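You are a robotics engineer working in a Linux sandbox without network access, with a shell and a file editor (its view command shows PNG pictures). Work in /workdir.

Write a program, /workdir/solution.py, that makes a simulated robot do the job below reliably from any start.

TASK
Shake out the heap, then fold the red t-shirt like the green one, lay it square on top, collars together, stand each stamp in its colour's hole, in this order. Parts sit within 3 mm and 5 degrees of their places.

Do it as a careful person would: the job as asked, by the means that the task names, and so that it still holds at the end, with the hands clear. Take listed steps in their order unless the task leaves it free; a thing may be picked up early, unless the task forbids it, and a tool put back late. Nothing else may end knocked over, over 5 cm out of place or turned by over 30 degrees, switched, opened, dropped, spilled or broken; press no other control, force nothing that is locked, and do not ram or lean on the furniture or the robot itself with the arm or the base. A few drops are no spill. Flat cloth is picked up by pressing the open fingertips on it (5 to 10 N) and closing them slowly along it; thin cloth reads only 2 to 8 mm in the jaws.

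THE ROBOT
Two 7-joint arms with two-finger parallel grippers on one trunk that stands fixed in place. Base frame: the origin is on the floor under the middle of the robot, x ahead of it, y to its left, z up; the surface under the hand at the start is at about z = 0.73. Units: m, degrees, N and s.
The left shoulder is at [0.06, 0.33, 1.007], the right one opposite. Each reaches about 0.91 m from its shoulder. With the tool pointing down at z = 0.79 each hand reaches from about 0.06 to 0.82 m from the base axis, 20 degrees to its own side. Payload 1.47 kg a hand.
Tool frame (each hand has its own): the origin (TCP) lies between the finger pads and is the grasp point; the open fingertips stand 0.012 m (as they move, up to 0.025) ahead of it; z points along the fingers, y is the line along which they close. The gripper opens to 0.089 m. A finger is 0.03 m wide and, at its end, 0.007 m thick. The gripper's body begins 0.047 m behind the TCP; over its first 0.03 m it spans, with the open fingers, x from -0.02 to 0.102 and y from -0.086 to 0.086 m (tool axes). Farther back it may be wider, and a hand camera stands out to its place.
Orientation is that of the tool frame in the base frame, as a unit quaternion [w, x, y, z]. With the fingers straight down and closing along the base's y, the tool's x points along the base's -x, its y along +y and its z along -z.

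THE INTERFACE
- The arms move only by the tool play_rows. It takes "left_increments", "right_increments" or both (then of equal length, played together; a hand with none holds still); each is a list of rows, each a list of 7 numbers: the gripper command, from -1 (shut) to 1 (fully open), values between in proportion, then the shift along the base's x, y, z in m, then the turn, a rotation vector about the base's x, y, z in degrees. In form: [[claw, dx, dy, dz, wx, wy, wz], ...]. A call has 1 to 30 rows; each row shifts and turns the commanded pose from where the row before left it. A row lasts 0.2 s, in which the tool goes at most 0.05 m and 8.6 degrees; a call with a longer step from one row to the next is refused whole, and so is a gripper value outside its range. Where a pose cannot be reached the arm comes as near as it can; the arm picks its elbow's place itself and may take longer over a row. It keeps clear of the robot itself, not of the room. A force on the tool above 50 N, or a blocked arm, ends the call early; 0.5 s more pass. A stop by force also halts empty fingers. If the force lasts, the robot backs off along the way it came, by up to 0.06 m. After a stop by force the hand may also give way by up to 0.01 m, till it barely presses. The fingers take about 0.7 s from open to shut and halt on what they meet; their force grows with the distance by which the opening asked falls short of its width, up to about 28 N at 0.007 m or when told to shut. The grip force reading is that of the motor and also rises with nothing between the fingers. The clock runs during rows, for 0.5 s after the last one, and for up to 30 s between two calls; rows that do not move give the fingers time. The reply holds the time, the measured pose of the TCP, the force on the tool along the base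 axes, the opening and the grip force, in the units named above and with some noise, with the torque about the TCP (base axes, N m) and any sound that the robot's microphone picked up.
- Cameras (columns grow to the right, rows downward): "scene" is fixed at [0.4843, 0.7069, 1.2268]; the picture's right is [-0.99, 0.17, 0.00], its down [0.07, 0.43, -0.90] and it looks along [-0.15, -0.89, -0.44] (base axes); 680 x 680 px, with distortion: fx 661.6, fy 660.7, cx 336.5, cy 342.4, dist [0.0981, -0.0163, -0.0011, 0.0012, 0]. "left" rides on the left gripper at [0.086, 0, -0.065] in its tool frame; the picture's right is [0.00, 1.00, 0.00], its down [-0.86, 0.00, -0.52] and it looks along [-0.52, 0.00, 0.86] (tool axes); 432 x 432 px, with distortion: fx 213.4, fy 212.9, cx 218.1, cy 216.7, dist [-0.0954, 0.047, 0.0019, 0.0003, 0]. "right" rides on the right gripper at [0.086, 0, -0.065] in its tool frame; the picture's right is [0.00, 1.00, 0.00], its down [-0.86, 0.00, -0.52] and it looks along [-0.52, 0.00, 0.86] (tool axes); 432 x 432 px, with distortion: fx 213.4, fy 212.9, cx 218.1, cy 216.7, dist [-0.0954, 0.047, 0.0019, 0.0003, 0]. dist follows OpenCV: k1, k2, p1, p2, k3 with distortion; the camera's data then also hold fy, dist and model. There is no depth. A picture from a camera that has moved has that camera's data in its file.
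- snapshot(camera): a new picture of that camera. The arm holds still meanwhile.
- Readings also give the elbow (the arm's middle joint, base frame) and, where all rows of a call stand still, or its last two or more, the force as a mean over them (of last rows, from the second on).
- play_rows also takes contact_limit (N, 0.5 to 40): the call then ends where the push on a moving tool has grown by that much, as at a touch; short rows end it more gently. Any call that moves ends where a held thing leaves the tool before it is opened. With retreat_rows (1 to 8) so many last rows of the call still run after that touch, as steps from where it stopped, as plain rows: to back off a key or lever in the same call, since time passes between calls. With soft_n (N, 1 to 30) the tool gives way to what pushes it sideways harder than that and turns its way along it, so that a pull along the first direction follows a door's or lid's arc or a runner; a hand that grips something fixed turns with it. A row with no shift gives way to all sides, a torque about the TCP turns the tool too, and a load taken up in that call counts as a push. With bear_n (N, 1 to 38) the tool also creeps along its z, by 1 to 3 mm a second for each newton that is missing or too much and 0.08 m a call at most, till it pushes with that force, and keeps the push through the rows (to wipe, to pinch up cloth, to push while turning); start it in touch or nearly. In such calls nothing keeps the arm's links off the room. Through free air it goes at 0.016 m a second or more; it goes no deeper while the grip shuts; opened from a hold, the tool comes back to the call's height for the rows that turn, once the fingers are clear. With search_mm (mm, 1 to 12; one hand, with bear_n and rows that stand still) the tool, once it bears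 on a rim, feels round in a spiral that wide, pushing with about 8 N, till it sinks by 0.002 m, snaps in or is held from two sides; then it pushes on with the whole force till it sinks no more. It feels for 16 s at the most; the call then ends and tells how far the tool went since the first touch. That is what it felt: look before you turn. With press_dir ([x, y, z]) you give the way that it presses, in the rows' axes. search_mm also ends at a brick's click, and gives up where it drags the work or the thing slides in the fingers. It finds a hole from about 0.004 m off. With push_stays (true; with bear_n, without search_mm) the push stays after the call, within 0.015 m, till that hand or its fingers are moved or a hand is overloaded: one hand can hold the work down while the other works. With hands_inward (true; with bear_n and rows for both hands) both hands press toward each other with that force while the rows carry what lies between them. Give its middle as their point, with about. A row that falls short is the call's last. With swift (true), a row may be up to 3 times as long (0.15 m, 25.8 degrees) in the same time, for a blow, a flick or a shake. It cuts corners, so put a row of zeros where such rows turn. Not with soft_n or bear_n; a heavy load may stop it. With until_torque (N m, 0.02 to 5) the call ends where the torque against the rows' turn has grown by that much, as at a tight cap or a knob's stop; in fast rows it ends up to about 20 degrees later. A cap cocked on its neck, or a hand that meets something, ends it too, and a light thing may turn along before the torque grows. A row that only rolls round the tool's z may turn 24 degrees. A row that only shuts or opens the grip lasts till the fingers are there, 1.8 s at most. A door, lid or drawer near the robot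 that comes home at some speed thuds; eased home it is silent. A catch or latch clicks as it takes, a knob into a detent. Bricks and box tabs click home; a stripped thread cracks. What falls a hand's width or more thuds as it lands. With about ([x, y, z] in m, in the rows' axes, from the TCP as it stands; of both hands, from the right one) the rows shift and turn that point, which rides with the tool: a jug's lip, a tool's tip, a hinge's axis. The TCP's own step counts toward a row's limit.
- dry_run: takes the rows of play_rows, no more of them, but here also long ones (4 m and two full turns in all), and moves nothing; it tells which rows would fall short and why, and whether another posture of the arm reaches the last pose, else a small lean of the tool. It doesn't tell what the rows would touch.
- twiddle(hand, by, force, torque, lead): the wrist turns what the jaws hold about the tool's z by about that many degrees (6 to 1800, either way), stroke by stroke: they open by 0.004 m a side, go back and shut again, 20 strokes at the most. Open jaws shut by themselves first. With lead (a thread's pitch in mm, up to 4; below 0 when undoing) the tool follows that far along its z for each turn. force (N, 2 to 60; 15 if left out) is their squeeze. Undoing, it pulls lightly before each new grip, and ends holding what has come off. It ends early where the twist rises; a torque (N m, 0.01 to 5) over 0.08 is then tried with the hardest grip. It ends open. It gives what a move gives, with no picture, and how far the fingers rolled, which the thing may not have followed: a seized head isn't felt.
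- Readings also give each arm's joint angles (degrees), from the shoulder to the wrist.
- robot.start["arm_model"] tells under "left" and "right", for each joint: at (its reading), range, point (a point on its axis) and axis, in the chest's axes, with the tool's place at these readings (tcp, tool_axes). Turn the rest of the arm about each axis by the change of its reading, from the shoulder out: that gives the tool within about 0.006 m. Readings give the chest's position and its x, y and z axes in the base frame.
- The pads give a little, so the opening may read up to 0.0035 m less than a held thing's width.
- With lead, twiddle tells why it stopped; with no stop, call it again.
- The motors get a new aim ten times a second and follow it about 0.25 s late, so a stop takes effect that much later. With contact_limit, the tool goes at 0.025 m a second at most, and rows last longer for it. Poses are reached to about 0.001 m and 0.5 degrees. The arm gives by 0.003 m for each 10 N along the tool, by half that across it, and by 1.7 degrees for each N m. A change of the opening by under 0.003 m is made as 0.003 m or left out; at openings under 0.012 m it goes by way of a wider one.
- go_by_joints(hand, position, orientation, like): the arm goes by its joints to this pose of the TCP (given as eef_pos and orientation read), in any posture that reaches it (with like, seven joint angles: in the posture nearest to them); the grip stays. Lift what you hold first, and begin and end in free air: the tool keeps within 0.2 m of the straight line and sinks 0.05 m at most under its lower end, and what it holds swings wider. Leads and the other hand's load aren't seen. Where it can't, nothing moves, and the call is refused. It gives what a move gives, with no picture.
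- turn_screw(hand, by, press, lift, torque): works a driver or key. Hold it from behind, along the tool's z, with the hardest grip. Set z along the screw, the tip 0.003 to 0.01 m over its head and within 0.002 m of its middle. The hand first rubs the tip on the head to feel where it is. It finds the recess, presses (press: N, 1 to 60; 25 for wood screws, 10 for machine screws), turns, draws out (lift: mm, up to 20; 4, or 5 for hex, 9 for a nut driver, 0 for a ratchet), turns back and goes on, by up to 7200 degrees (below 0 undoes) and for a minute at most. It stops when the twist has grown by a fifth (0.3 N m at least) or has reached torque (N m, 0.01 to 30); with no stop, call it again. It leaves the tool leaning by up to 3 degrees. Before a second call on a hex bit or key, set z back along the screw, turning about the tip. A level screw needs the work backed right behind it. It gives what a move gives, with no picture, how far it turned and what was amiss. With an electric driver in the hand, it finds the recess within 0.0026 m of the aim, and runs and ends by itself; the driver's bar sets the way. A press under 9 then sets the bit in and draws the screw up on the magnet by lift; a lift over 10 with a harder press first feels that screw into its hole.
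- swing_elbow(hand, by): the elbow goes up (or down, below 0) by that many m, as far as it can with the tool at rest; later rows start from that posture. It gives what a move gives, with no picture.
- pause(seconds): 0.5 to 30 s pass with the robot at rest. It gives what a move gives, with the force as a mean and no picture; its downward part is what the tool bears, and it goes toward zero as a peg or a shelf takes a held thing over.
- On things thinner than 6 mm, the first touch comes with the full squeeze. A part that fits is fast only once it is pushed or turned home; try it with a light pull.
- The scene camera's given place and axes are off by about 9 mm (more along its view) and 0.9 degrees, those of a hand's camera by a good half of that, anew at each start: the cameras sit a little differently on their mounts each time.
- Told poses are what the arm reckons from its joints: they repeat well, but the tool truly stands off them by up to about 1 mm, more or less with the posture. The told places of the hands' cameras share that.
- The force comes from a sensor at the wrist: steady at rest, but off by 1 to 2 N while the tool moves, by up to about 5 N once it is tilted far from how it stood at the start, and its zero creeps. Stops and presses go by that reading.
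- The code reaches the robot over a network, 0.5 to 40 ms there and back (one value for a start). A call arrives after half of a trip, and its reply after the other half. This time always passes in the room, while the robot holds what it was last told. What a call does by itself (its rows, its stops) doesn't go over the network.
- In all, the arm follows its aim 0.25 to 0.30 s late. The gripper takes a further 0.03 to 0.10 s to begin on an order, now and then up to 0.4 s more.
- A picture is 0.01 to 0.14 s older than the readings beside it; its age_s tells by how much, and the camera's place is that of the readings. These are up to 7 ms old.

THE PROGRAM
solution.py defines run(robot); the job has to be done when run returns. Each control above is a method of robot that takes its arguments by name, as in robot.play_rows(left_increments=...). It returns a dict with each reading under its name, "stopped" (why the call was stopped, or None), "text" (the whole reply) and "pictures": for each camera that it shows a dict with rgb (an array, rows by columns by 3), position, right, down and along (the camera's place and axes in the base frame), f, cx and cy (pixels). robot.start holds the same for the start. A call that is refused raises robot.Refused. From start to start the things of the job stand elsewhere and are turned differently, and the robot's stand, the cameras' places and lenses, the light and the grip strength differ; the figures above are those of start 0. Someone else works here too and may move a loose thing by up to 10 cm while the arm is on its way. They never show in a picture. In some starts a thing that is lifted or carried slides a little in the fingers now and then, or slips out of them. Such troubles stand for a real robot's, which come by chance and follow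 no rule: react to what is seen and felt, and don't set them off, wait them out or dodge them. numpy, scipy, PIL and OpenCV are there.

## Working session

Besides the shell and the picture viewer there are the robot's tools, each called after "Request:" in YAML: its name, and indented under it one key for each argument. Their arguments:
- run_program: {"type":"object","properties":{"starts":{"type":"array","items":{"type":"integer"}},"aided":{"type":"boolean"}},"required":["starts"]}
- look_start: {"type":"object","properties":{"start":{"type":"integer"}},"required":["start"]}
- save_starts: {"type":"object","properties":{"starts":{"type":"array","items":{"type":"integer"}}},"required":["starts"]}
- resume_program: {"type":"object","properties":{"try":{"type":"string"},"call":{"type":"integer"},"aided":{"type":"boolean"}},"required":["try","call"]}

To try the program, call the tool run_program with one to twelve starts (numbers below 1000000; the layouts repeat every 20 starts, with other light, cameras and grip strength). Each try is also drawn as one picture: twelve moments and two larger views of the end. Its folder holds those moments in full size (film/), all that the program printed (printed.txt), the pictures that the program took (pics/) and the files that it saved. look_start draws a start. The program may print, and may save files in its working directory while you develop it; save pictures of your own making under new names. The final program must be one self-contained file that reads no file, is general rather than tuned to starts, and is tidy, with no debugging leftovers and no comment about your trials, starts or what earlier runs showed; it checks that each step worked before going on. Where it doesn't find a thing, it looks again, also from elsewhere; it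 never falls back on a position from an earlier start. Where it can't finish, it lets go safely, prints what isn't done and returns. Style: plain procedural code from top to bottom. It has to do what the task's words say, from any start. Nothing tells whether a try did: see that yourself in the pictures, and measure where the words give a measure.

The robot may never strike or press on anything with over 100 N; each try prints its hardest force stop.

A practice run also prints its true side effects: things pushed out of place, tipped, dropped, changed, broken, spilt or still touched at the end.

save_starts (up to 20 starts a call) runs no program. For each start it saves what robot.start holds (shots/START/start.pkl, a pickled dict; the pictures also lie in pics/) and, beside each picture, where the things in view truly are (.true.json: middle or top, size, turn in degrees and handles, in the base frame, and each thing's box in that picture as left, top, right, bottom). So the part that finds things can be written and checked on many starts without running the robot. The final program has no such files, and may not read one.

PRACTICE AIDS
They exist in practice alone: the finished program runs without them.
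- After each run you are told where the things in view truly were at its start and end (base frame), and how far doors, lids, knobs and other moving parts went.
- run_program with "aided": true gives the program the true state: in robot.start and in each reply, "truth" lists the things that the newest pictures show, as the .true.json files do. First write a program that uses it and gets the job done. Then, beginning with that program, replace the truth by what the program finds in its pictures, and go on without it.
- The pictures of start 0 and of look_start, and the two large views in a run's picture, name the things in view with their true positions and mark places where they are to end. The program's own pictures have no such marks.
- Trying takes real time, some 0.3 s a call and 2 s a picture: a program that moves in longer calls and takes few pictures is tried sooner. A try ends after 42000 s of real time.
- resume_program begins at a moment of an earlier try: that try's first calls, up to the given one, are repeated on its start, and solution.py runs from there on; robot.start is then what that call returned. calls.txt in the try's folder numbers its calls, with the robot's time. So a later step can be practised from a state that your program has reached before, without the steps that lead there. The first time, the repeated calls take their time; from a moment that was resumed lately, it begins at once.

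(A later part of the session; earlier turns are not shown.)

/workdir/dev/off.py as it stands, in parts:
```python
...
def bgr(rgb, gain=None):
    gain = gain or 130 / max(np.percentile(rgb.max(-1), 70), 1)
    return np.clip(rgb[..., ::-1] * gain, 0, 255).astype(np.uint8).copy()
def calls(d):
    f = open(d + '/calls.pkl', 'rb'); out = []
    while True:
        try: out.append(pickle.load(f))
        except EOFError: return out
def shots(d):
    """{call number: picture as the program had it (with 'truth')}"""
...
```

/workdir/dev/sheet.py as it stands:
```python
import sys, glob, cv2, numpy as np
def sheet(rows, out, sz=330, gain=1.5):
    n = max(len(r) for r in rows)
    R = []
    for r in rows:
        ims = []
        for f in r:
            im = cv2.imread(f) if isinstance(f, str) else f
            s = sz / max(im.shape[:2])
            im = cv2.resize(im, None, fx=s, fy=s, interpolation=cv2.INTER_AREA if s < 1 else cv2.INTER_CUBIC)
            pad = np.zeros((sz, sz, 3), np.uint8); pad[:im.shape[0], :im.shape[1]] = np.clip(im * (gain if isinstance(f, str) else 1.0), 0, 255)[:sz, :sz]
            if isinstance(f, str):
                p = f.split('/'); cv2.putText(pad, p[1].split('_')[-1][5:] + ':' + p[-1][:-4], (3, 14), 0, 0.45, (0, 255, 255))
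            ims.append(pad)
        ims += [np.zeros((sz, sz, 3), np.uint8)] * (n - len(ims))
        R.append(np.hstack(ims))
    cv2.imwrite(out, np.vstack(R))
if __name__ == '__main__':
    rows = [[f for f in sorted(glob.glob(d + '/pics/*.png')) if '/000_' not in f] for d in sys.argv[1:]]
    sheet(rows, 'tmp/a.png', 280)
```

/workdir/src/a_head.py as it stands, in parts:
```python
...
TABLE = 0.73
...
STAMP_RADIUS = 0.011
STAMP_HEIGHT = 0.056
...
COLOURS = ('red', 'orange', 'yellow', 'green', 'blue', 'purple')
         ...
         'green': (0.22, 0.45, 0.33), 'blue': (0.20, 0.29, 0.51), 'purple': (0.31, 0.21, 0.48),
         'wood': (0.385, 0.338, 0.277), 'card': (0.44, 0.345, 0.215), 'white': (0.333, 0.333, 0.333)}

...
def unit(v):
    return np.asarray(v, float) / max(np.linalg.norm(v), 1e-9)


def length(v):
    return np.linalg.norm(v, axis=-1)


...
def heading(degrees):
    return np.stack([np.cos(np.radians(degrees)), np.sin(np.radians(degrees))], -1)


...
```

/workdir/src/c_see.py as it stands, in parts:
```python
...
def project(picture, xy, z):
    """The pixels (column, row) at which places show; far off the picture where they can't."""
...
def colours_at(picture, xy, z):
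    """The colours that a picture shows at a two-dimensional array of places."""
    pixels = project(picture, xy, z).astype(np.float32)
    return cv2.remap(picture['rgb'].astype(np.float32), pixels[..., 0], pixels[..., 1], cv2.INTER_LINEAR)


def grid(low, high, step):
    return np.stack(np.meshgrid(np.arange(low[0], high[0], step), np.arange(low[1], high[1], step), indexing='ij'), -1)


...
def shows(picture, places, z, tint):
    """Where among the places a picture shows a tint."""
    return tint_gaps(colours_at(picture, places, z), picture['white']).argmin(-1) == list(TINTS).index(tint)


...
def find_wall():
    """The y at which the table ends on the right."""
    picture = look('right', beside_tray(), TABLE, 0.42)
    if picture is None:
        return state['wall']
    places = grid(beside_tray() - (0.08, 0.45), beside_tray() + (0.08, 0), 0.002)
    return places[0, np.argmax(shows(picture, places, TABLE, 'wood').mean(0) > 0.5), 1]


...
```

View /workdir/tmp/a.png

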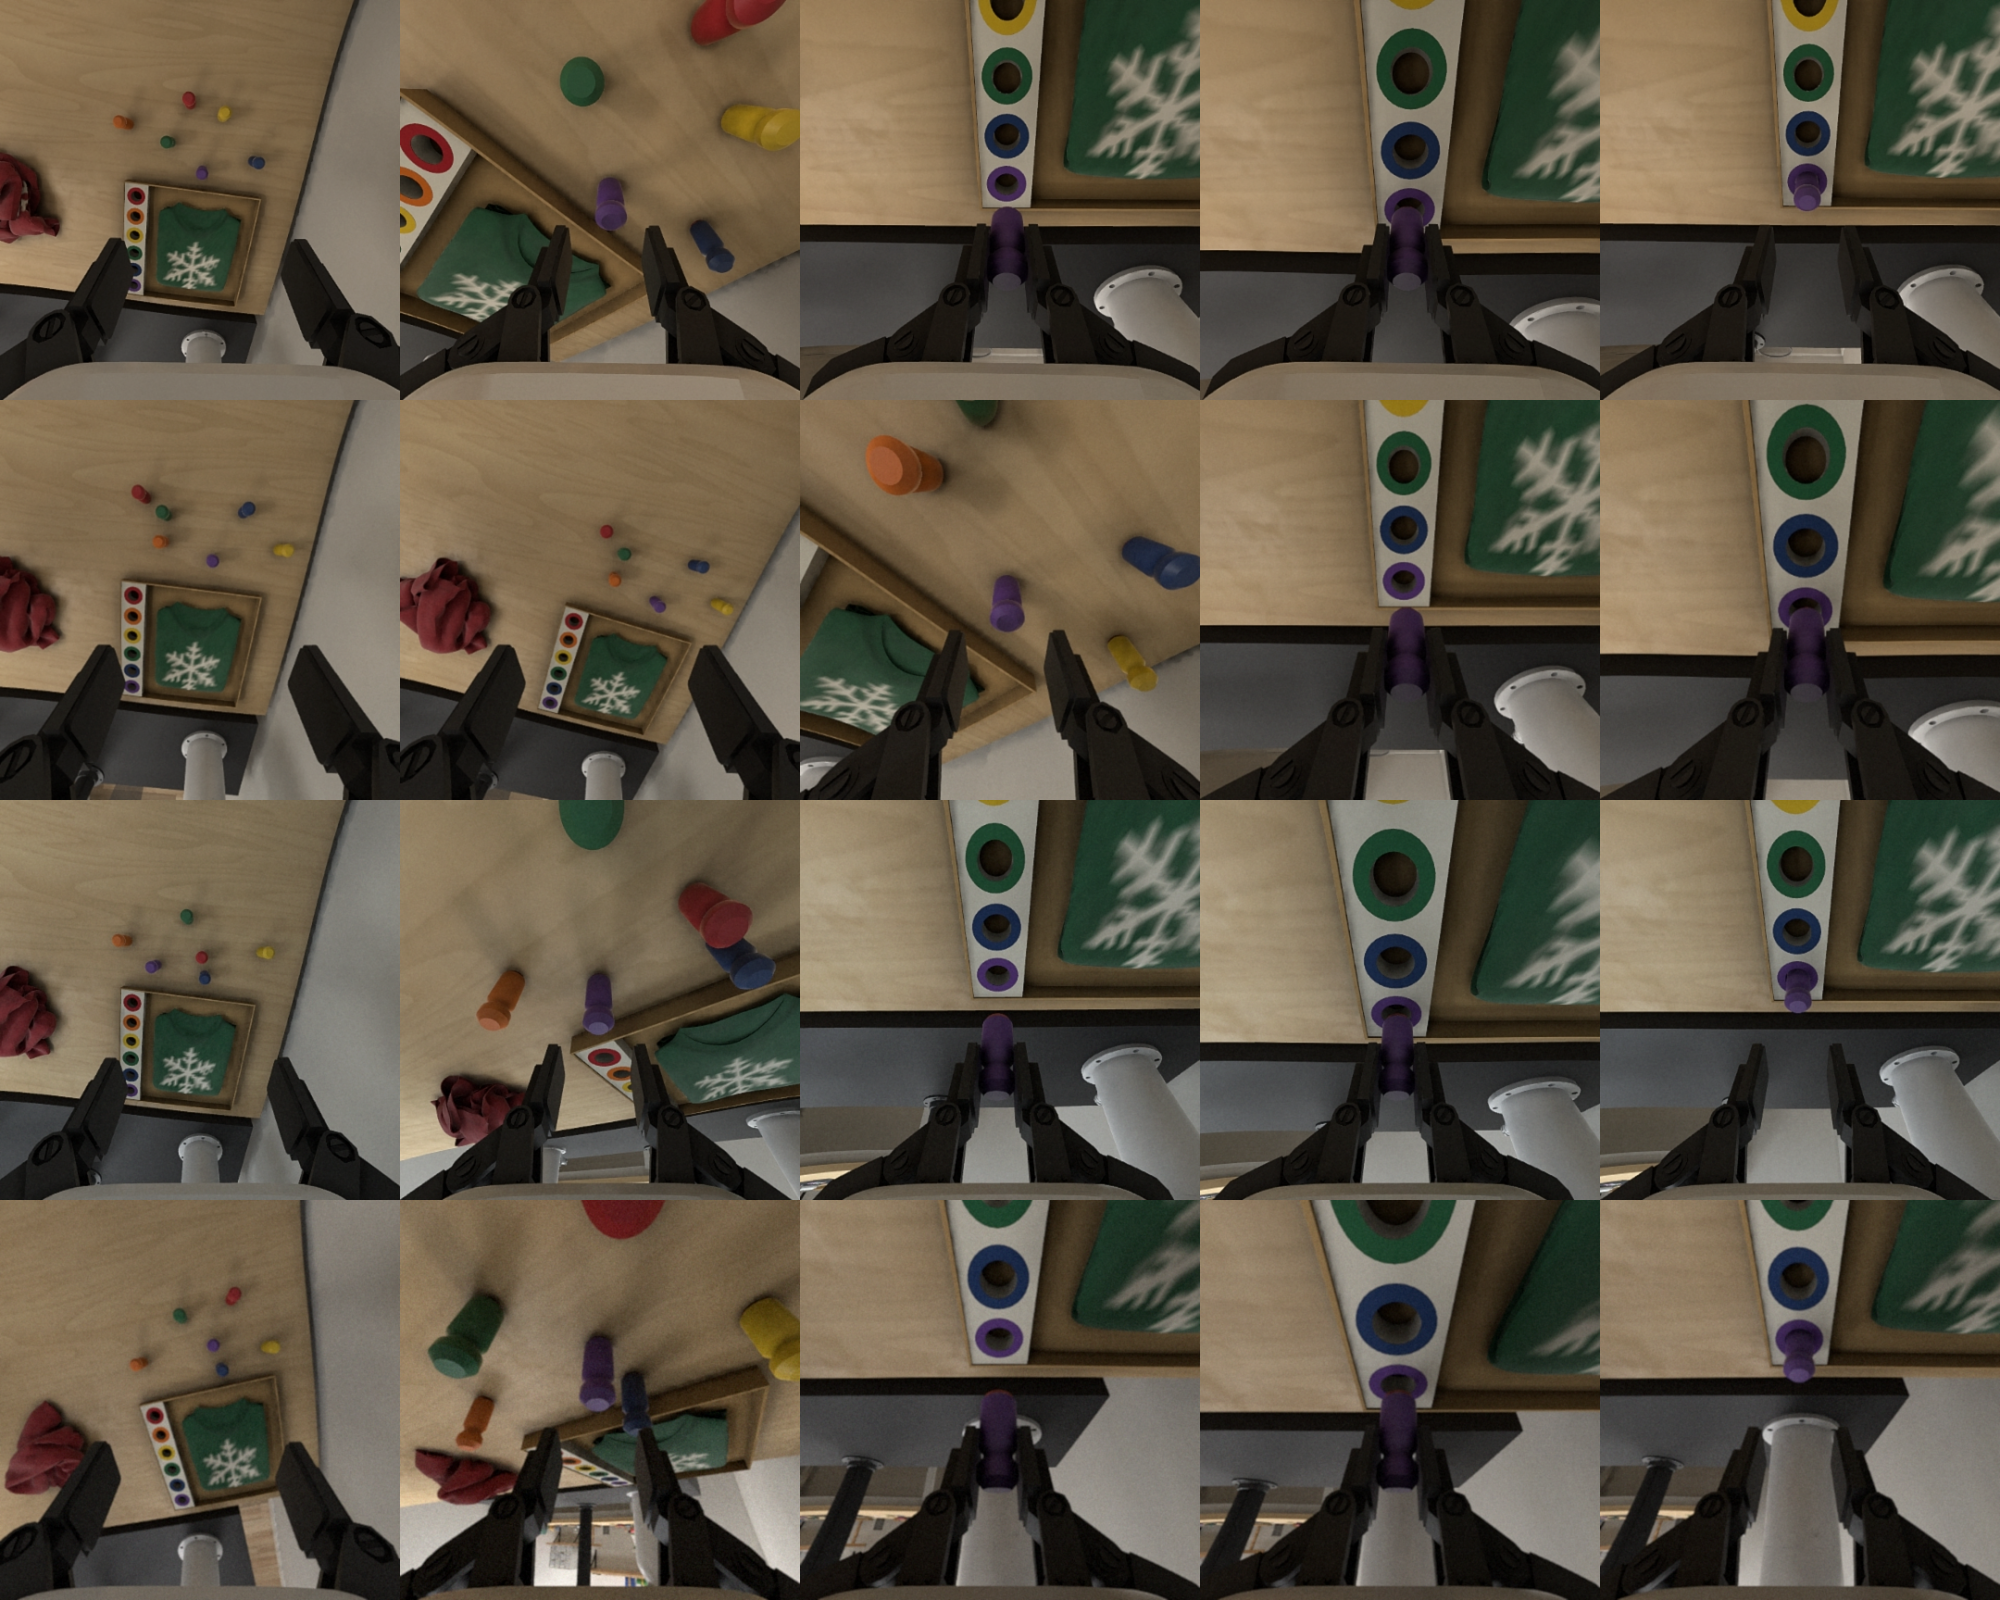

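```bash
cd /workdir && for d in runs/009*; do echo $d; grep -E "^  \* (stamp |close|hole|depth)|^   > " $d/log.txt | cut -c1-200 | sed -e 's/stopped in row . (right hand): the force on the tool changed by as much as was asked.*/touch/' | awk '/\* stamp/{printf "\n%s %s %s %s | ", $3,$4,$5,$6; next} {printf "%s ;", $0}' | sed -e 's/  */ /g' | grep -v "close look None" | cut -c1-420; echo; done | head -90
```

```text
runs/009_start0

purple [ 0.5495 -0.257 | * close look [ 0.5504 -0.2574] ; * hole [ 0.2522 -0.1277] [ 0.2514 -0.1256] ; > touch ; * depth -0.0009 ;
yellow [ 0.6664 -0.2836] | * close look [ 0.6659 -0.2828] ; * hole [ 0.3901 -0.1275] [ 0.3905 -0.1248] ; > touch ; * depth -0.0007 ;
orange [ 0.6264 -0.0959] | * close look [ 0.6291 -0.0958] ; * hole [ 0.4359 -0.1274] [ 0.4366 -0.1242] ; > touch ; * depth 0.0173 ; > the right tool went since the first touch: [0.0006, -0.0003, -0.0169] ; > stopped in row 3 (right hand): it sank and bears again, or is held from two sides; the commanded pose is now the measured one ; * depth 0.0001 ;
red [ 0.6803 -0.2163] | * close look [ 0.6805 -0.2161] ; * hole [ 0.4818 -0.1274] [ 0.4792 -0.1223] ; > touch ; * depth -0.0001 ; > the right forearm leant on something, up to 27 N ;

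runs/009_start1

purple [ 0.5723 -0.2787] | * close look [ 0.5722 -0.2781] ; * hole [ 0.2516 -0.1285] [ 0.2516 -0.1274] ; > touch ; * depth -0.0003 ;
green [ 0.6456 -0.1817] | * close look [ 0.6439 -0.1819] ; * hole [ 0.3435 -0.1287] [ 0.344 -0.1276] ; > touch ; * depth 0.018 ; > the right tool went since the first touch: [-0.0062, -0.0014, -0.0178] ; > stopped in row 3 (right hand): it sank and bears again, or is held from two sides; the commanded pose is now the measured one ; * depth 0.0002 ;
yellow [ 0.6105 -0.4104] | * close look [ 0.6107 -0.4113] ; * hole [ 0.3894 -0.1288] [ 0.3908 -0.1285] ; > touch ; * depth 0.0004 ;
orange [ 0.5953 -0.1777] | * close look [ 0.5957 -0.1798] ; * hole [ 0.4353 -0.1288] [ 0.437 -0.1288] ; > touch ; * depth -0.0002 ;
red [ 0.6736 -0.1348] | * close look [ 0.6733 -0.1377] ; * hole [ 0.4811 -0.1289] [ 0.4829 -0.1285] ; > touch ; * depth -0.0002 ;

runs/009_start10

purple [ 0.567 -0.1867] | * close look [ 0.5686 -0.19 ] ; * hole [ 0.252 -0.1279] [ 0.2518 -0.1294] ; > touch ; * depth 0.0005 ;
blue [ 0.5454 -0.3147] | * close look [ 0.546 -0.3131] ; * hole [ 0.2979 -0.1279] [ 0.2975 -0.1292] ; > touch ; * depth 0.0002 ;
green [ 0.6271 -0.1567] | * close look [ 0.6275 -0.1573] ; * hole [ 0.3439 -0.1279] [ 0.3454 -0.1298] ; > touch ; * depth 0.0147 ; > the right tool went since the first touch: [-0.0066, 0.0017, -0.0001] ; * depth 0.0005 ;
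yellow [ 0.6717 -0.378 | * close look [ 0.6727 -0.3779] ; * hole [ 0.3898 -0.1278] [ 0.388 -0.1274] ; > touch ; * depth 0.0004 ;
orange [ 0.6833 -0.1523] | * close look [ 0.687 -0.1531] ; * hole [ 0.4358 -0.1277] [ 0.4336 -0.1266] ; > touch ; * depth 0.0003 ;
red [ 0.611 -0.2228] | * close look [ 0.6118 -0.2235] ; * hole [ 0.4817 -0.1277] [ 0.4768 -0.1257] ; > touch ; * depth 0.0003 ;

runs/009_start13

purple [ 0.5968 -0.4782] | * close look [ 0.6004 -0.4798] ; * hole [ 0.2525 -0.3278] [ 0.2532 -0.328 ] ; > touch ; * depth -0.0005 ;
green [ 0.6623 -0.4303] | * close look [ 0.6654 -0.4303] ; * hole [ 0.3444 -0.3278] [ 0.344 -0.3276] ; > touch ; * depth 0.0138 ; > the right tool went since the first touch: [-0.0065, 0.0011, -0.0001] ; * depth -0.0007 ;
yellow [ 0.5707 -0.5851] | * close look [ 0.5711 -0.5845] ; * hole [ 0.3903 -0.3277] [ 0.3816 -0.3261] ; > touch ; * depth -0.0005 ;
orange [ 0.5956 -0.3311] | * close look [ 0.5995 -0.3316] ; * hole [ 0.4362 -0.3277] [ 0.4271 -0.3261] ; > touch ; * depth 0.0175 ; > the right tool went since the first touch: [0.001, 0.0023, -0.0116] ; > stopped in row 3 (right hand): it sank and bears again, or is held from two sides; the commanded pose is now the measured one ; * depth 0.0055 ;
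red [ 0.6737 -0.5318] | * close look [ 0.6738 -0.5315] ; * hole [ 0.4821 -0.3277] None ; > touch ; * depth 0.0175 ; > the right tool went since the first touch: [-0.006, 0.0007, -0.0003] ; * depth 0.0172 ;

runs/009_start15

purple [ 0.6515 -0.1406] | * close look [ 0.6544 -0.1463] ; * hole [ 0.2524 -0.1275] [ 0.2536 -0.1272] ; > touch ; * depth -0.0003 ;
blue [ 0.6836 -0.2657] | * close look [ 0.6786 -0.2652] ; * hole [ 0.2983 -0.1276] [ 0.2981 -0.1267] ; > touch ; * depth 0.0182 ; > the right tool went since the first touch: [0.0015, -0.0046, -0.0183] ; > stopped in row 3 (right hand): it sank and bears again, or is held from two sides; the commanded pose is now the measured one ; * depth -0.0001 ;
green [ 0.6013 -0.2023] | * close look [ 0.5991 -0.2044] ; * hole [ 0.3443 -0.1276] [ 0.3501 -0.1309] ; > touch ; * depth 0.0179 ; > the right tool went since the first touch: [-0.0037, -0.0012, -0.0181] ; > stopped in row 3 (right hand): it sank and bears again, or is held from two sides; the commanded pose is now the measured one ; * depth -0.0003 ;
yellow [ 0.6126 -0.2593] | * close look [ 0.6128 -0.2591] ; * hole [ 0.3902 -0.1276] [ 0.3954 -0.1314] ; > touch ; * depth 0.0001 ;
orange [ 0.5766 -0.1228] | * close look [ 0.577 -0.123] ; * hole [ 0.4362 -0.1277] [ 0.4411 -0.1311] ; > touch ; * depth 0.0 ;
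red [ 0.65 -0.191] | * close look [ 0.6487 -0.192 ] ; * hole [ 0.482 -0.1276] [ 0.4872 -0.131 ] ; > touch ; * depth 0.0 ;

runs/009_start2

purple [ 0.6066 -0.1261] | * close look [ 0.6073 -0.128 ] ; * hole [ 0.252 -0.1278] [ 0.2521 -0.1284] ; > touch ; * depth -0.0002 ;
green [ 0.5964 -0.2261] | * close look [ 0.5945 -0.2261] ; * hole [ 0.344 -0.1277] [ 0.3445 -0.1286] ; > touch ; * depth 0.0183 ; > the right tool went since the first touch: [-0.004, -0.0004, -0.018] ; > stopped in row 3 (right hand): it sank and bears again, or is held from two sides; the commanded pose is now the measured one ; * depth 0.0 ;
yellow [ 0.6599 -0.2934] | * close look [ 0.659 -0.2933] ; * hole [ 0.3899 -0.1277] [ 0.3893 -0.129 ] ; > touch ; * depth 0.0002 ;
orange [ 0.6854 -0.1578] | * close look [ 0.6887 -0.1584] ; * hole [ 0.4358 -0.1276] [ 0.4354 -0.1286] ; > touch ; * depth 0.0176 ; > the right tool went since the first touch: [0.0008, -0.0053, -0.0172] ; > stopped in row 3 (right hand): it sank and bears again, or is held from two sides; the commanded pose is now the measured one ; * depth 0.0003 ;
red [ 0.6445 -0.2418] | * close look [ 0.6434 -0.2421] ; * hole [ 0.4817 -0.1275] [ 0.478 -0.133] ; > touch ; * depth 0.0002 ;

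runs/009_start4

purple [ 0.6836 -0.1098] | * close look [ 0.6852 -0.1137] ; * hole [ 0.251 -0.1276] [ 0.2517 -0.1288] ; > touch ; * depth 0.0171 ; > the right tool went since the first touch: [0.0025, 0.001, -0.0174] ; > stopped in row 3 (right hand): it sank and bears again, or is held from two sides; the commanded pose is now the measured one ; * depth -0.0005 ;
green [ 0.5756 -0.1275] | * close look [ 0.5773 -0.1282] ; * hole [ 0.3431 -0.1276] [ 0.3405 -0.1283] ; > touch ; * depth 0.0001 ;
yellow [ 0.6223 -0.3579] | * close look [ 0.6222 -0.3573] ; * hole [ 0.3891 -0.1276] [ 0.3883 -0.1284] ; > touch ; * depth 0.0145 ; > the right tool went since the first touch: [-0.0066, 0.0014, -0.0001] ; * depth 0.0001 ;
orange [ 0.6072 -0.1845] | * close look [ 0.607 -0.1861] ; * hole [ 0.435 -0.1276] [ 0.4301 -0.1273] ; > touch ; * depth 0.0004 ;
red [ 0.6354 -0.3039] | * close look [ 0.6345 -0.303 ] ; * hole [ 0.4809 -0.1276] [ 0.4761 -0.127 ] ; > touch ; * depth 0.0003 ;

runs/009_start5

purple [ 0.6166 -0.2567] | * close look [ 0.6162 -0.2574] ; * hole [ 0.2514 -0.1271] [ 0.2514 -0.1287] ; > touch ; * depth 0.0 ;
blue [ 0.658 -0.3788] | * close look [ 0.6569 -0.3789] ; * hole [ 0.2974 -0.1269] [ 0.299 -0.1288] ; > touch ; * depth 0.0003 ;
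green [ 0.6641 -0.1953] | * close look [ 0.6616 -0.1981] ; * hole [ 0.3434 -0.1268] [ 0.345 -0.1291] ; > touch ; * depth 0.0003 ;
yellow [ 0.6714 -0.2856] | * close look [ 0.6737 -0.2849] ; * hole [ 0.3893 -0.1267] [ 0.3913 -0.1293] ; > touch ; * depth 0.0184 ; > the right tool went since the first touch: [-0.0033, 0.0041, -0.0166] ; > stopped in row 3 (right hand): it sank and bears again, or is held from two sides; the commanded pose is now the measured one ; * depth 0.0016 ;
orange [ 0.6052 -0.1352] | * close look [ 0.6081 -0.1361] ; * hole [ 0.4352 -0.1265] [ 0.4285 -0.1251] ; > touch ; * depth 0.0005 ;
red [ 0.6207 -0.309 | * close look [ 0.6206 -0.3086] ; * hole [ 0.4811 -0.1263] None ; > touch ; * depth 0.0182 ; > the right tool went since the first touch: [-0.0068, 0.0015, -0.0003] ; * depth 0.0178 ;

runs/009_start6

purple [ 0.5398 -0.2326] | * close look [ 0.5415 -0.2331] ; * hole [ 0.2523 -0.1272] [ 0.2516 -0.1274] ; > touch ; * depth 0.0 ;
green [ 0.6404 -0.1242] | * close look [ 0.6406 -0.1267] ; * hole [ 0.3441 -0.1271] [ 0.3446 -0.1277] ; > touch ; * depth 0.0004 ;
yellow [ 0.6231 -0.3548] | * close look [ 0.6233 -0.3532] ; * hole [ 0.39 -0.127] [ 0.3918 -0.1273] ; > touch ; * depth 0.0002 ;
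orange [ 0.5803 -0.1043] | * close look [ 0.5831 -0.1053] ; * hole [ 0.4358 -0.1269] [ 0.4374 -0.1276] ; > touch ; * depth 0.0005 ;
red [ 0.6671 -0.1916] | * close look [ 0.6661 -0.1927] ; * hole [ 0.4817 -0.1269] [ 0.4821 -0.127 ] ; > touch ; * depth 0.0 ;

runs/009_start7

purple [ 0.5482 -0.2522] | * close look [ 0.5494 -0.2519] ; * hole [ 0.2519 -0.1267] [ 0.2514 -0.1281] ; > touch ; * depth -0.0003 ;
green [ 0.6378 -0.1396] | * close look [ 0.6382 -0.1396] ; * hole [ 0.3438 -0.1266] [ 0.3447 -0.1285] ; > touch ; * depth 0.0002 ;
yellow [ 0.6737 -0.4041] | * close look [ 0.6746 -0.4051] ; * hole [ 0.3898 -0.1265] [ 0.3918 -0.1288] ; > touch ; * depth 0.0003 ;
orange [ 0.5955 -0.1899] | * close look [ 0.5954 -0.1929] ; * hole [ 0.4357 -0.1265] [ 0.4365 -0.1297] ; > touch ; * depth 0.0006 ;
red [ 0.6769 -0.2471] | * close look [ 0.6766 -0.2471] ; * hole [ 0.4817 -0.1264] [ 0.483 -0.129] ; > touch ; * depth 0.0 ;

runs/009_start8

purple [ 0.5672 -0.1697] | * close look [ 0.5699 -0.1718] ; * hole [ 0.2519 -0.1279] [ 0.2544 -0.1285] ; > touch ; * depth 0.0029 ;
green [ 0.6689 -0.2263] | > hardest press of base, trunk or arm so far: 67 N ; > stops so far: 2 ; > hardest press of base, trunk or arm so far: 67 N ; > stops so far: 2 ; * close look [ 0.671 -0.227] ; > hardest press of base, trunk or arm so far: 67 N ; > stops so far: 2 ; > hardest press of base, trunk or arm so far: 67 N ; > stops so far: 2 ; > hardest press of base, trunk or arm so far: 67 N ; > stops so far: 2 
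yellow [ 0.6245 -0.388 | > hardest press of base, trunk or arm so far: 67 N ; > stops so far: 2 ; > hardest press of base, trunk or arm so far: 67 N ; > stops so far: 2 ; * close look [ 0.6245 -0.3883] ; > hardest press of base, trunk or arm so far: 67 N ; > stops so far: 2 ; > hardest press of base, trunk or arm so far: 67 N ; > stops so far: 2 ; > hardest press of base, trunk or arm so far: 67 N ; > stops so far: 2
orange [ 0.6105 -0.1061] | > hardest press of base, trunk or arm so far: 67 N ; > stops so far: 2 ; > hardest press of base, trunk or arm so far: 67 N ; > stops so far: 2 ; * close look [ 0.6147 -0.1071] ; > hardest press of base, trunk or arm so far: 67 N ; > stops so far: 2 ; > hardest press of base, trunk or arm so far: 67 N ; > stops so far: 2 ; > hardest press of base, trunk or arm so far: 67 N ; > stops so far:

runs/009_start9
```

```bash
cd /workdir && cat > tmp/s2.py <<'E'
import sys,re; sys.path.insert(0,'dev')
from off import *
def closes(d):
    S=shots(d); out=[]; col=None; last=None
    T={}
    cs=calls(d)
    for line in open(d+'/log.txt'):
        m=re.match(r'  \* stamp (\w+) \[(.*?)\]',line)
        if m: col=m.group(1); place=np.array(m.group(2).split(),float)
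        m=re.match(r'#(\d+) SNAP',line)
        if m: last=int(m.group(1))
        if '* close look' in line and last in S:
            t=S[last]['truth'].get(col+' peg stamp')
            if t and t['tilt']==0: out.append((col,S[last],place,np.array(t['centre'][:2]),last))
    return out
if __name__=='__main__':
    rows=[]
    for d in ['runs/009_start0','runs/009_start1','runs/009_start15','runs/009_start13']:
        r=[]; seen=set()
        for col,p,place,t,n in closes(d):
            if col in seen: continue
            seen.add(col)
            c=project(p,t,TABLE+0.028).astype(int)
            im=bgr(p['rgb'])[c[1]-45:c[1]+45,c[0]-45:c[0]+45]
            im=cv2.resize(im,None,fx=4,fy=4,interpolation=cv2.INTER_CUBIC)
            for z,rad in ((0,.011),(.056,.007)):
                for q in project(p,t+rad*heading(np.arange(0,360,20)),TABLE+z):
                    cv2.circle(im,tuple(((q-c+45+.5)*4).astype(int).tolist()),1,(255,255,255),-1)
            r.append(im)
        rows.append(r)
    sheet(rows,'tmp/a.png',330)
E
python3 tmp/s2.py
```

```text
(no output)
```

View /workdir/tmp/a.png

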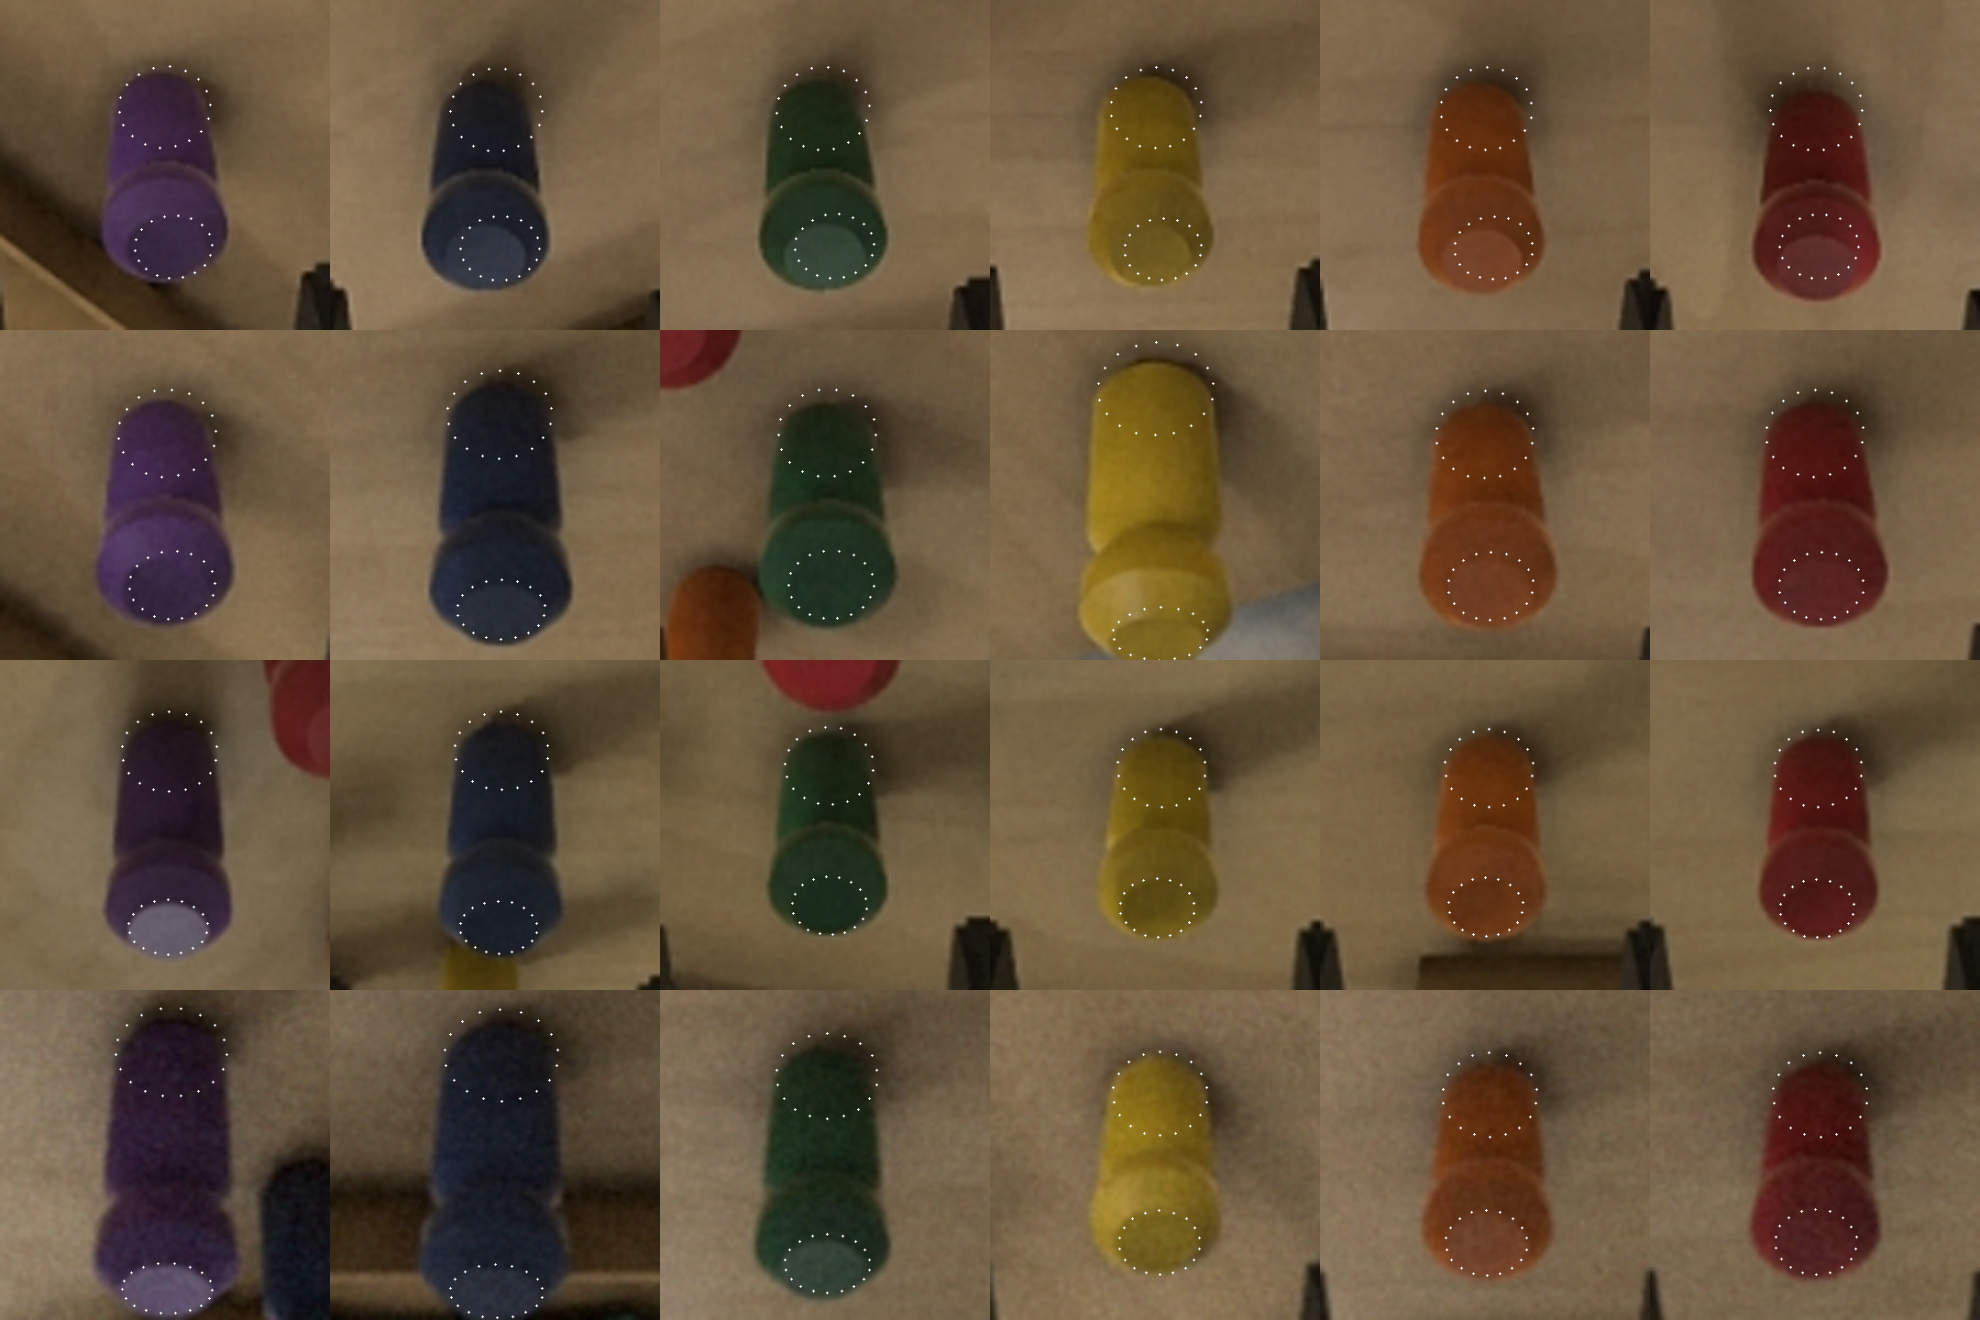

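```bash
cd /workdir && grep -l "left the" runs/*/log.txt; grep -h "   > " runs/*/log.txt | sed -e 's/[-0-9.]\+/N/g' | sort | uniq -c | sort -rn | cut -c1-200 | head -30; grep -n -B6 -A3 "left the" runs/009_start8/log.txt | cut -c1-200; cat dev/events.py
```

```text
runs/005_start4/log.txt
runs/009_start8/log.txt
    326    > stops so far: N
    250    > hardest press of base, trunk or arm so far: N N
     95    > stopped in row N (right hand): the force on the tool changed by as much as was asked; the commanded pose now lies on the row's line, as far along as the tool got
     39    > the right forearm leant on something, up to N N
     36    > the right tool went since the first touch: [N, N, N]
     27    > right hand out of reach, approached as far as the arm can: row N (row N: the arm is stretched; short by N m and N degrees)
     25    > stopped in row N (right hand): the arm was blocked (forearm on something outside); the commanded pose is now the measured one
     22    > stops so far: N, the hardest at N N
     22    > stopped in row N (right hand): it sank and bears again, or is held from two sides; the commanded pose is now the measured one
     19    > right hand out of reach, approached as far as the arm can: row N (row N: joint N at its end (N is at the shoulder); short by N m and N degrees)
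     17    > stopped in row N (left hand): the force on the tool changed by as much as was asked; the commanded pose now lies on the row's line, as far along as the tool got
     12    > right hand out of reach, approached as far as the arm can: row N
     12    > left hand out of reach, approached as far as the arm can: row N
      5    > right hand out of reach, approached as far as the arm can: row N (row N: joint N, N at its end (N is at the shoulder); short by N m and N degrees)
      4    > stopped in row N (right hand): the arm was blocked; the commanded pose is now the measured one
      3    > stopped in row N (right hand): the force on the tool passed its limit at N N (the readings are from after the stop) (hand on the other arm); the commanded pose is now the measured one
      3    > stopped in row N (left hand): the force on the tool passed its limit at N N (the readings are from after the stop) (hand on the other arm); the commanded pose is now the measured one
      3    > left hand out of reach, approached as far as the arm can: row N (row N: the arm would meet the other arm; short by N m and N degrees)
      3    > left hand out of reach, approached as far as the arm can: row N (row N: the arm is stretched; short by N m and N degrees)
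      2    > stopped in row N (right hand): the held thing left the tool; the commanded pose is now the measured one
      2    > stopped in row N (right hand): the force on the tool changed by as much as was asked (hand on the other arm); the commanded pose now lies on the row's line, as far along as the tool got
      2    > stopped in row N (left hand): the force on the tool changed by as much as was asked (hand on the other arm); the commanded pose now lies on the row's line, as far along as the tool got
      1    > the right upper arm leant on something, up to N N
      1    > stopped in row N (right hand): the arm was blocked (upper arm on something outside); the commanded pose is now the measured one
      1    > left hand out of reach, approached as far as the arm can: row N (row N: joint N at its end (N is at the shoulder); short by N m and N degrees)
      1    > heard: thud
187-#101 play_rows n=1 t=184.3 dt=1.1 real=1 | r [ 0.6244 -0.3887  0.7826] w=0.0221 F=[-0.6, -0.6, -0.3] J=[2, 34, -5, 102, -12, 48, -68]
188-   > hardest press of base, trunk or arm so far: 67 N
189-   > stops so far: 2
190-#102 play_rows n=16 t=186.6 dt=2.3 real=2 | r [ 0.5171 -0.2687  0.8605] w=0.0 F=[-0.4, -0.2, -0.3] J=[13, 12, -3, 119, -5, 57, -28]
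191-   > hardest press of base, trunk or arm so far: 67 N
192-   > stops so far: 2
193:   > stopped in row 9 (right hand): the held thing left the tool; the commanded pose is now the measured one
194-#103 play_rows n=6 t=188.6 dt=2.0 real=1 | r [ 0.5198 -0.2697  1.1204] w=0.0888 F=[-0.1, 0.8, 0.2] J=[11, -2, -3, 94, 0, 88, -33]
195-   > hardest press of base, trunk or arm so far: 67 N
196-   > stops so far: 2
import sys, re
for d in sys.argv[1:]:
    last = ''; n = 0
    for line in open(d + '/log.txt'):
        if line.startswith('#'): last = line
        elif line.startswith('   >') and re.search('reach|stopped|leant', line) and 'swing' not in last and not re.search('as much as was asked|stretched', line):
            n += 1
            if n > 3: continue
            m = re.findall(r'\| (\w) \[([^]]*)\].*?J=(\[[^]]*\])', last)
            print(d.split('start')[-1], last.split()[0], re.sub(r'out of reach, approached as far as the arm can|\(1 is at the shoulder\)|; the commanded.*', '', line[5:].strip())[:110], *['%s %s %s' % (h, [round(float(v), 2) for v in p.split()], j.replace(' ', '')) for h, p, j in m if ('left' in line) == (h == 'l')])
```

```bash
cd /workdir && cat > tmp/s3.py <<'E'
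import sys,re; sys.path.insert(0,'dev')
from off import *
for d in sorted(glob.glob('runs/00[5789]*')):
    if not os.path.exists(d+'/calls.pkl'): continue
    cs=calls(d); T={}
    for i,c in enumerate(cs):
        if len(c)<3 or not isinstance(c[2],dict): continue
        for t in c[2].get('truth',[]):
            n=t['name']
            if n in T and 't-shirt' not in n:
                mv=length(np.array(t['centre'][:2])-T[n]['centre'][:2])
                if mv>0.012 and not (t['centre'][2]>0.76 and 'stamp' in n): print(d,i+1,n,T[n]['centre'],t['centre'],t['tilt'])
            if n in T and n=='red t-shirt' and d[5:8] in('007','008','009') and length(np.array(t['centre'][:2])-T[n]['centre'][:2])>0.012: print(d,i+1,n,T[n]['centre'],t['centre'])
            T[n]=t
E
python3 tmp/s3.py
```

```text
runs/007_start5 73 red peg stamp [0.622, -0.308, 0.758] [0.609, -0.334, 0.741] 90
runs/007_start5 73 purple peg stamp [0.618, -0.256, 0.787] [0.646, -0.272, 0.741] 90
runs/009_start8 102 red peg stamp [0.597, -0.263, 0.758] [0.611, -0.233, 0.741] 90
runs/009_start8 102 yellow peg stamp [0.624, -0.386, 0.758] [0.616, -0.308, 0.741] 90
runs/009_start8 103 yellow peg stamp [0.616, -0.308, 0.741] [0.631, -0.333, 0.741] 90
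```

```bash
cd /workdir && python3 - <<'E'
import re
s=open('src/a_head.py').read()
s=s.replace(""", 'card': (0.44, 0.345, 0.215), 'white': (0.333, 0.333, 0.333)}""",""", 'card': (0.44, 0.345, 0.215)}""")
open('src/a_head.py','w').write(s)
s=open('src/c_see.py').read()
s=s.replace("""    return places[0, np.argmax(shows(picture, places, TABLE, 'wood').mean(0) > 0.5), 1]
""","""    view = colours_at(picture, places, TABLE) / picture['white']
    return places[0, np.argmax(np.mean(view[..., 0] > 1.18 * view[..., 2], 0) > 0.5), 1]
""")
open('src/c_see.py','w').write(s)
E
cat > tmp/ms.py <<'E'
from off import *
PROFILE = np.array([(0.002, 0.0105), (0.036, 0.011), (0.040, 0.009), (0.045, 0.011), (0.050, 0.011), (0.056, 0.0065)])
UP = np.array([0, 0, 1.0])
def match_stamp(picture, colour, place, axis, reach):
    z, step = TABLE + (STAMP_HEIGHT / 2 if axis[2] else STAMP_RADIUS), 0.0005
    across = np.linalg.svd([axis])[2][1:]
    circles = (PROFILE[:, :1, None] - STAMP_HEIGHT / 2) * axis + PROFILE[:, 1:, None] * (heading(np.arange(0, 360, 15)) @ across)
    for _ in range(2):
        rays = np.r_[place, z] + circles - picture['place']
        shadow = picture['place'][:2] + rays[..., :2] * (z - picture['place'][2]) / rays[..., 2:]
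        low = shadow.min((0, 1)) - 0.005
        inside = np.zeros(grid(low, shadow.max((0, 1)) + 0.005, step).shape[:2], np.uint8)
        for part in np.round(8 * (np.concatenate([shadow[:-1], shadow[1:]], 1) - low)[..., ::-1] / step).astype(np.int32):
            cv2.fillConvexPoly(inside, cv2.convexHull(part), 1, shift=3)
        outside = cv2.dilate(inside, cv2.getStructuringElement(cv2.MORPH_ELLIPSE, (15, 15))) - inside
        dyed = shows(picture, grid(low - reach, shadow.max((0, 1)) + 0.005 + reach, step), z, colour)
        scores = cv2.matchTemplate(dyed.astype(np.float32), np.float32(inside / inside.sum() - outside / outside.sum()), cv2.TM_CCORR)
        place = place - reach + step * np.argwhere(scores > scores.max() - 0.02).mean(0)
    return scores.max(), place
E
cat > tmp/s4.py <<'E'
import sys,re; sys.path[:0]=['dev','tmp']
from off import *
from s2 import closes
import ms
from ms import *
data=[]
for d in sorted(glob.glob('runs/009*')):
    seen=set()
    for col,p,place,t,n in closes(d):
        if col in seen: continue
        seen.add(col)
        sc,q=match_stamp(p,col,place,UP,0.012)
        away=unit(t-p['place'][:2]); e=q-t
        data.append((d,col,sc,1000*e@away,1000*e@[-away[1],away[0]],np.degrees(np.arctan2(length(t-p['place'][:2]),p['place'][2]-0.758))))
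    print(d[9:],*['%s %.2f (%.1f %.1f) %d|'%(x[1][0],*x[2:]) for x in data if x[0]==d])
for c in COLOURS:
    a=np.array([x[2:5] for x in data if x[1]==c]); print(c,a.mean(0),a.std(0))
for d in sorted(glob.glob('runs/009*')):
    S=shots(d); p=S[sorted(S)[11]]
    places = grid((0.53,-0.71-0.2*('13' in d)), (0.69,-0.26-0.2*('13' in d)), 0.002)
    view = colours_at(p, places, TABLE) / p['white']; r=np.median(view[...,0]/(view[...,2]+1e-3),0)
    print(d,places[0, np.argmax(np.mean(view[..., 0] > 1.18 * view[..., 2], 0) > 0.5), 1], r[[20,60,90,130,160,200]])
E
python3 tmp/s4.py
```

```text
start0 p 0.93 (1.1 -2.0) 31| b 0.46 (5.0 -3.1) 30| g 0.73 (3.9 -2.0) 30| y 0.87 (1.1 -2.3) 31| o 0.73 (2.3 -2.2) 30| r 0.78 (5.6 -0.4) 29|
start1 p 0.93 (2.0 -1.6) 31| b 0.59 (3.2 -0.5) 39| g 0.77 (3.2 -0.9) 30| y 0.86 (1.5 -0.6) 46| o 0.92 (2.2 -0.4) 30| r 0.94 (2.2 -0.4) 31|
start10 p 0.89 (3.8 2.0) 39| b 0.74 (4.4 -1.0) 30| g 0.75 (3.6 0.7) 31| y 0.84 (1.6 -0.4) 40| o 0.73 (2.0 0.5) 32| r 0.91 (2.7 0.5) 32|
start13 p 0.90 (2.1 -0.0) 46| b 0.59 (4.1 -0.8) 45| g 0.78 (2.1 -1.0) 38| y 0.86 (-0.2 -0.9) 31| o 0.71 (0.9 0.1) 31| r 0.90 (1.5 -0.4) 31|
start15 p 0.86 (2.3 -0.1) 38| b 0.67 (2.8 -0.1) 40| g 0.71 (1.9 -0.6) 32| y 0.91 (0.8 -0.1) 32| o 0.94 (0.7 -0.2) 32| r 0.92 (0.8 0.1) 32|
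start2 p 0.91 (2.3 -0.2) 37| b 0.61 (4.2 -0.3) 29| g 0.70 (3.9 0.2) 29| y 0.87 (1.7 -0.9) 30| o 0.69 (1.7 1.0) 29| r 0.90 (2.0 0.2) 30|
start4 p 0.91 (0.9 1.4) 38| b 0.53 (5.1 0.5) 37| g 0.80 (3.3 1.2) 29| y 0.84 (2.2 -0.1) 37| o 0.93 (2.5 0.9) 30| r 0.93 (3.2 1.1) 30|
start5 p 0.91 (3.3 -0.6) 30| b 0.78 (2.7 -0.9) 37| g 0.78 (3.1 0.7) 31| y 0.69 (2.3 -0.0) 30| o 0.75 (2.6 0.6) 30| r 0.91 (3.1 0.5) 30|
start6 p 0.93 (2.0 -1.3) 29| b 0.61 (4.5 -0.8) 29| g 0.79 (2.6 -0.5) 29| y 0.91 (1.0 -0.3) 37| o 0.75 (1.7 -0.2) 30| r 0.93 (2.3 -0.4) 30|
start7 p 0.91 (3.4 -1.0) 31| b 0.35 (3.5 0.6) 32| g 0.80 (2.2 0.6) 32| y 0.82 (1.3 -0.7) 47| o 0.88 (0.7 -1.9) 34| r 0.92 (1.9 -0.0) 32|
start8 p 0.91 (-0.4 0.6) 43| b 0.53 (3.2 1.3) 18| g 0.83 (1.0 1.6) 35| y 0.81 (1.9 1.4) 42| o 0.73 (-0.9 1.7) 35|
start9 p 0.88 (1.9 -0.4) 38| b 0.78 (1.5 1.0) 38| g 0.63 (1.6 -0.7) 30| y 0.61 (-2.0 0.2) 31| o 0.69 (-0.0 -1.6) 31| r 0.92 (0.2 -0.0) 31|
red [0.9061 2.3169 0.0644] [0.0413 1.3521 0.4658]
orange [ 0.7885  1.3625 -0.1434] [0.0929 1.0368 1.1628]
yellow [ 0.824   1.0973 -0.3948] [0.0843 1.1528 0.8261]
green [ 0.7557  2.6987 -0.0823] [0.0524 0.9091 1.009 ]
blue [ 0.602   3.685  -0.3478] [0.1238 1.0139 1.1021]
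purple [ 0.905   2.0595 -0.262 ] [0.0191 1.1058 1.1262]
runs/009_start0 -0.48199999999999976 [1.0074 1.002  0.9994 1.4231 1.4288 1.4397]
runs/009_start1 -0.48599999999999977 [0.9949 0.9865 0.9827 1.4061 1.4125 1.4013]
runs/009_start10 -0.48399999999999976 [0.9932 0.9744 0.9665 1.3718 1.3873 1.3765]
runs/009_start13 -0.6799999999999997 [0.9782 0.9741 0.9758 1.3982 1.4188 1.4129]
runs/009_start15 -0.71 [0. 0. 0. 0. 0. 0.]
runs/009_start2 -0.48599999999999977 [0.9858 0.97   0.9665 1.3695 1.3801 1.3828]
runs/009_start4 -0.48399999999999976 [1.0017 0.9883 0.9848 1.3937 1.4118 1.4137]
runs/009_start5 -0.48399999999999976 [0.9966 0.9895 0.9844 1.391  1.3867 1.4203]
runs/009_start6 -0.48399999999999976 [0.9999 0.9879 0.9839 1.4029 1.4185 1.4099]
runs/009_start7 -0.48399999999999976 [0.9991 0.9772 0.9709 1.3825 1.3818 1.3885]
runs/009_start8 -0.48599999999999977 [0.9834 0.9739 0.9723 1.3751 1.3938 1.3869]
runs/009_start9 -0.48599999999999977 [1.0088 0.9953 0.9897 1.3995 1.3961 1.4253]
```

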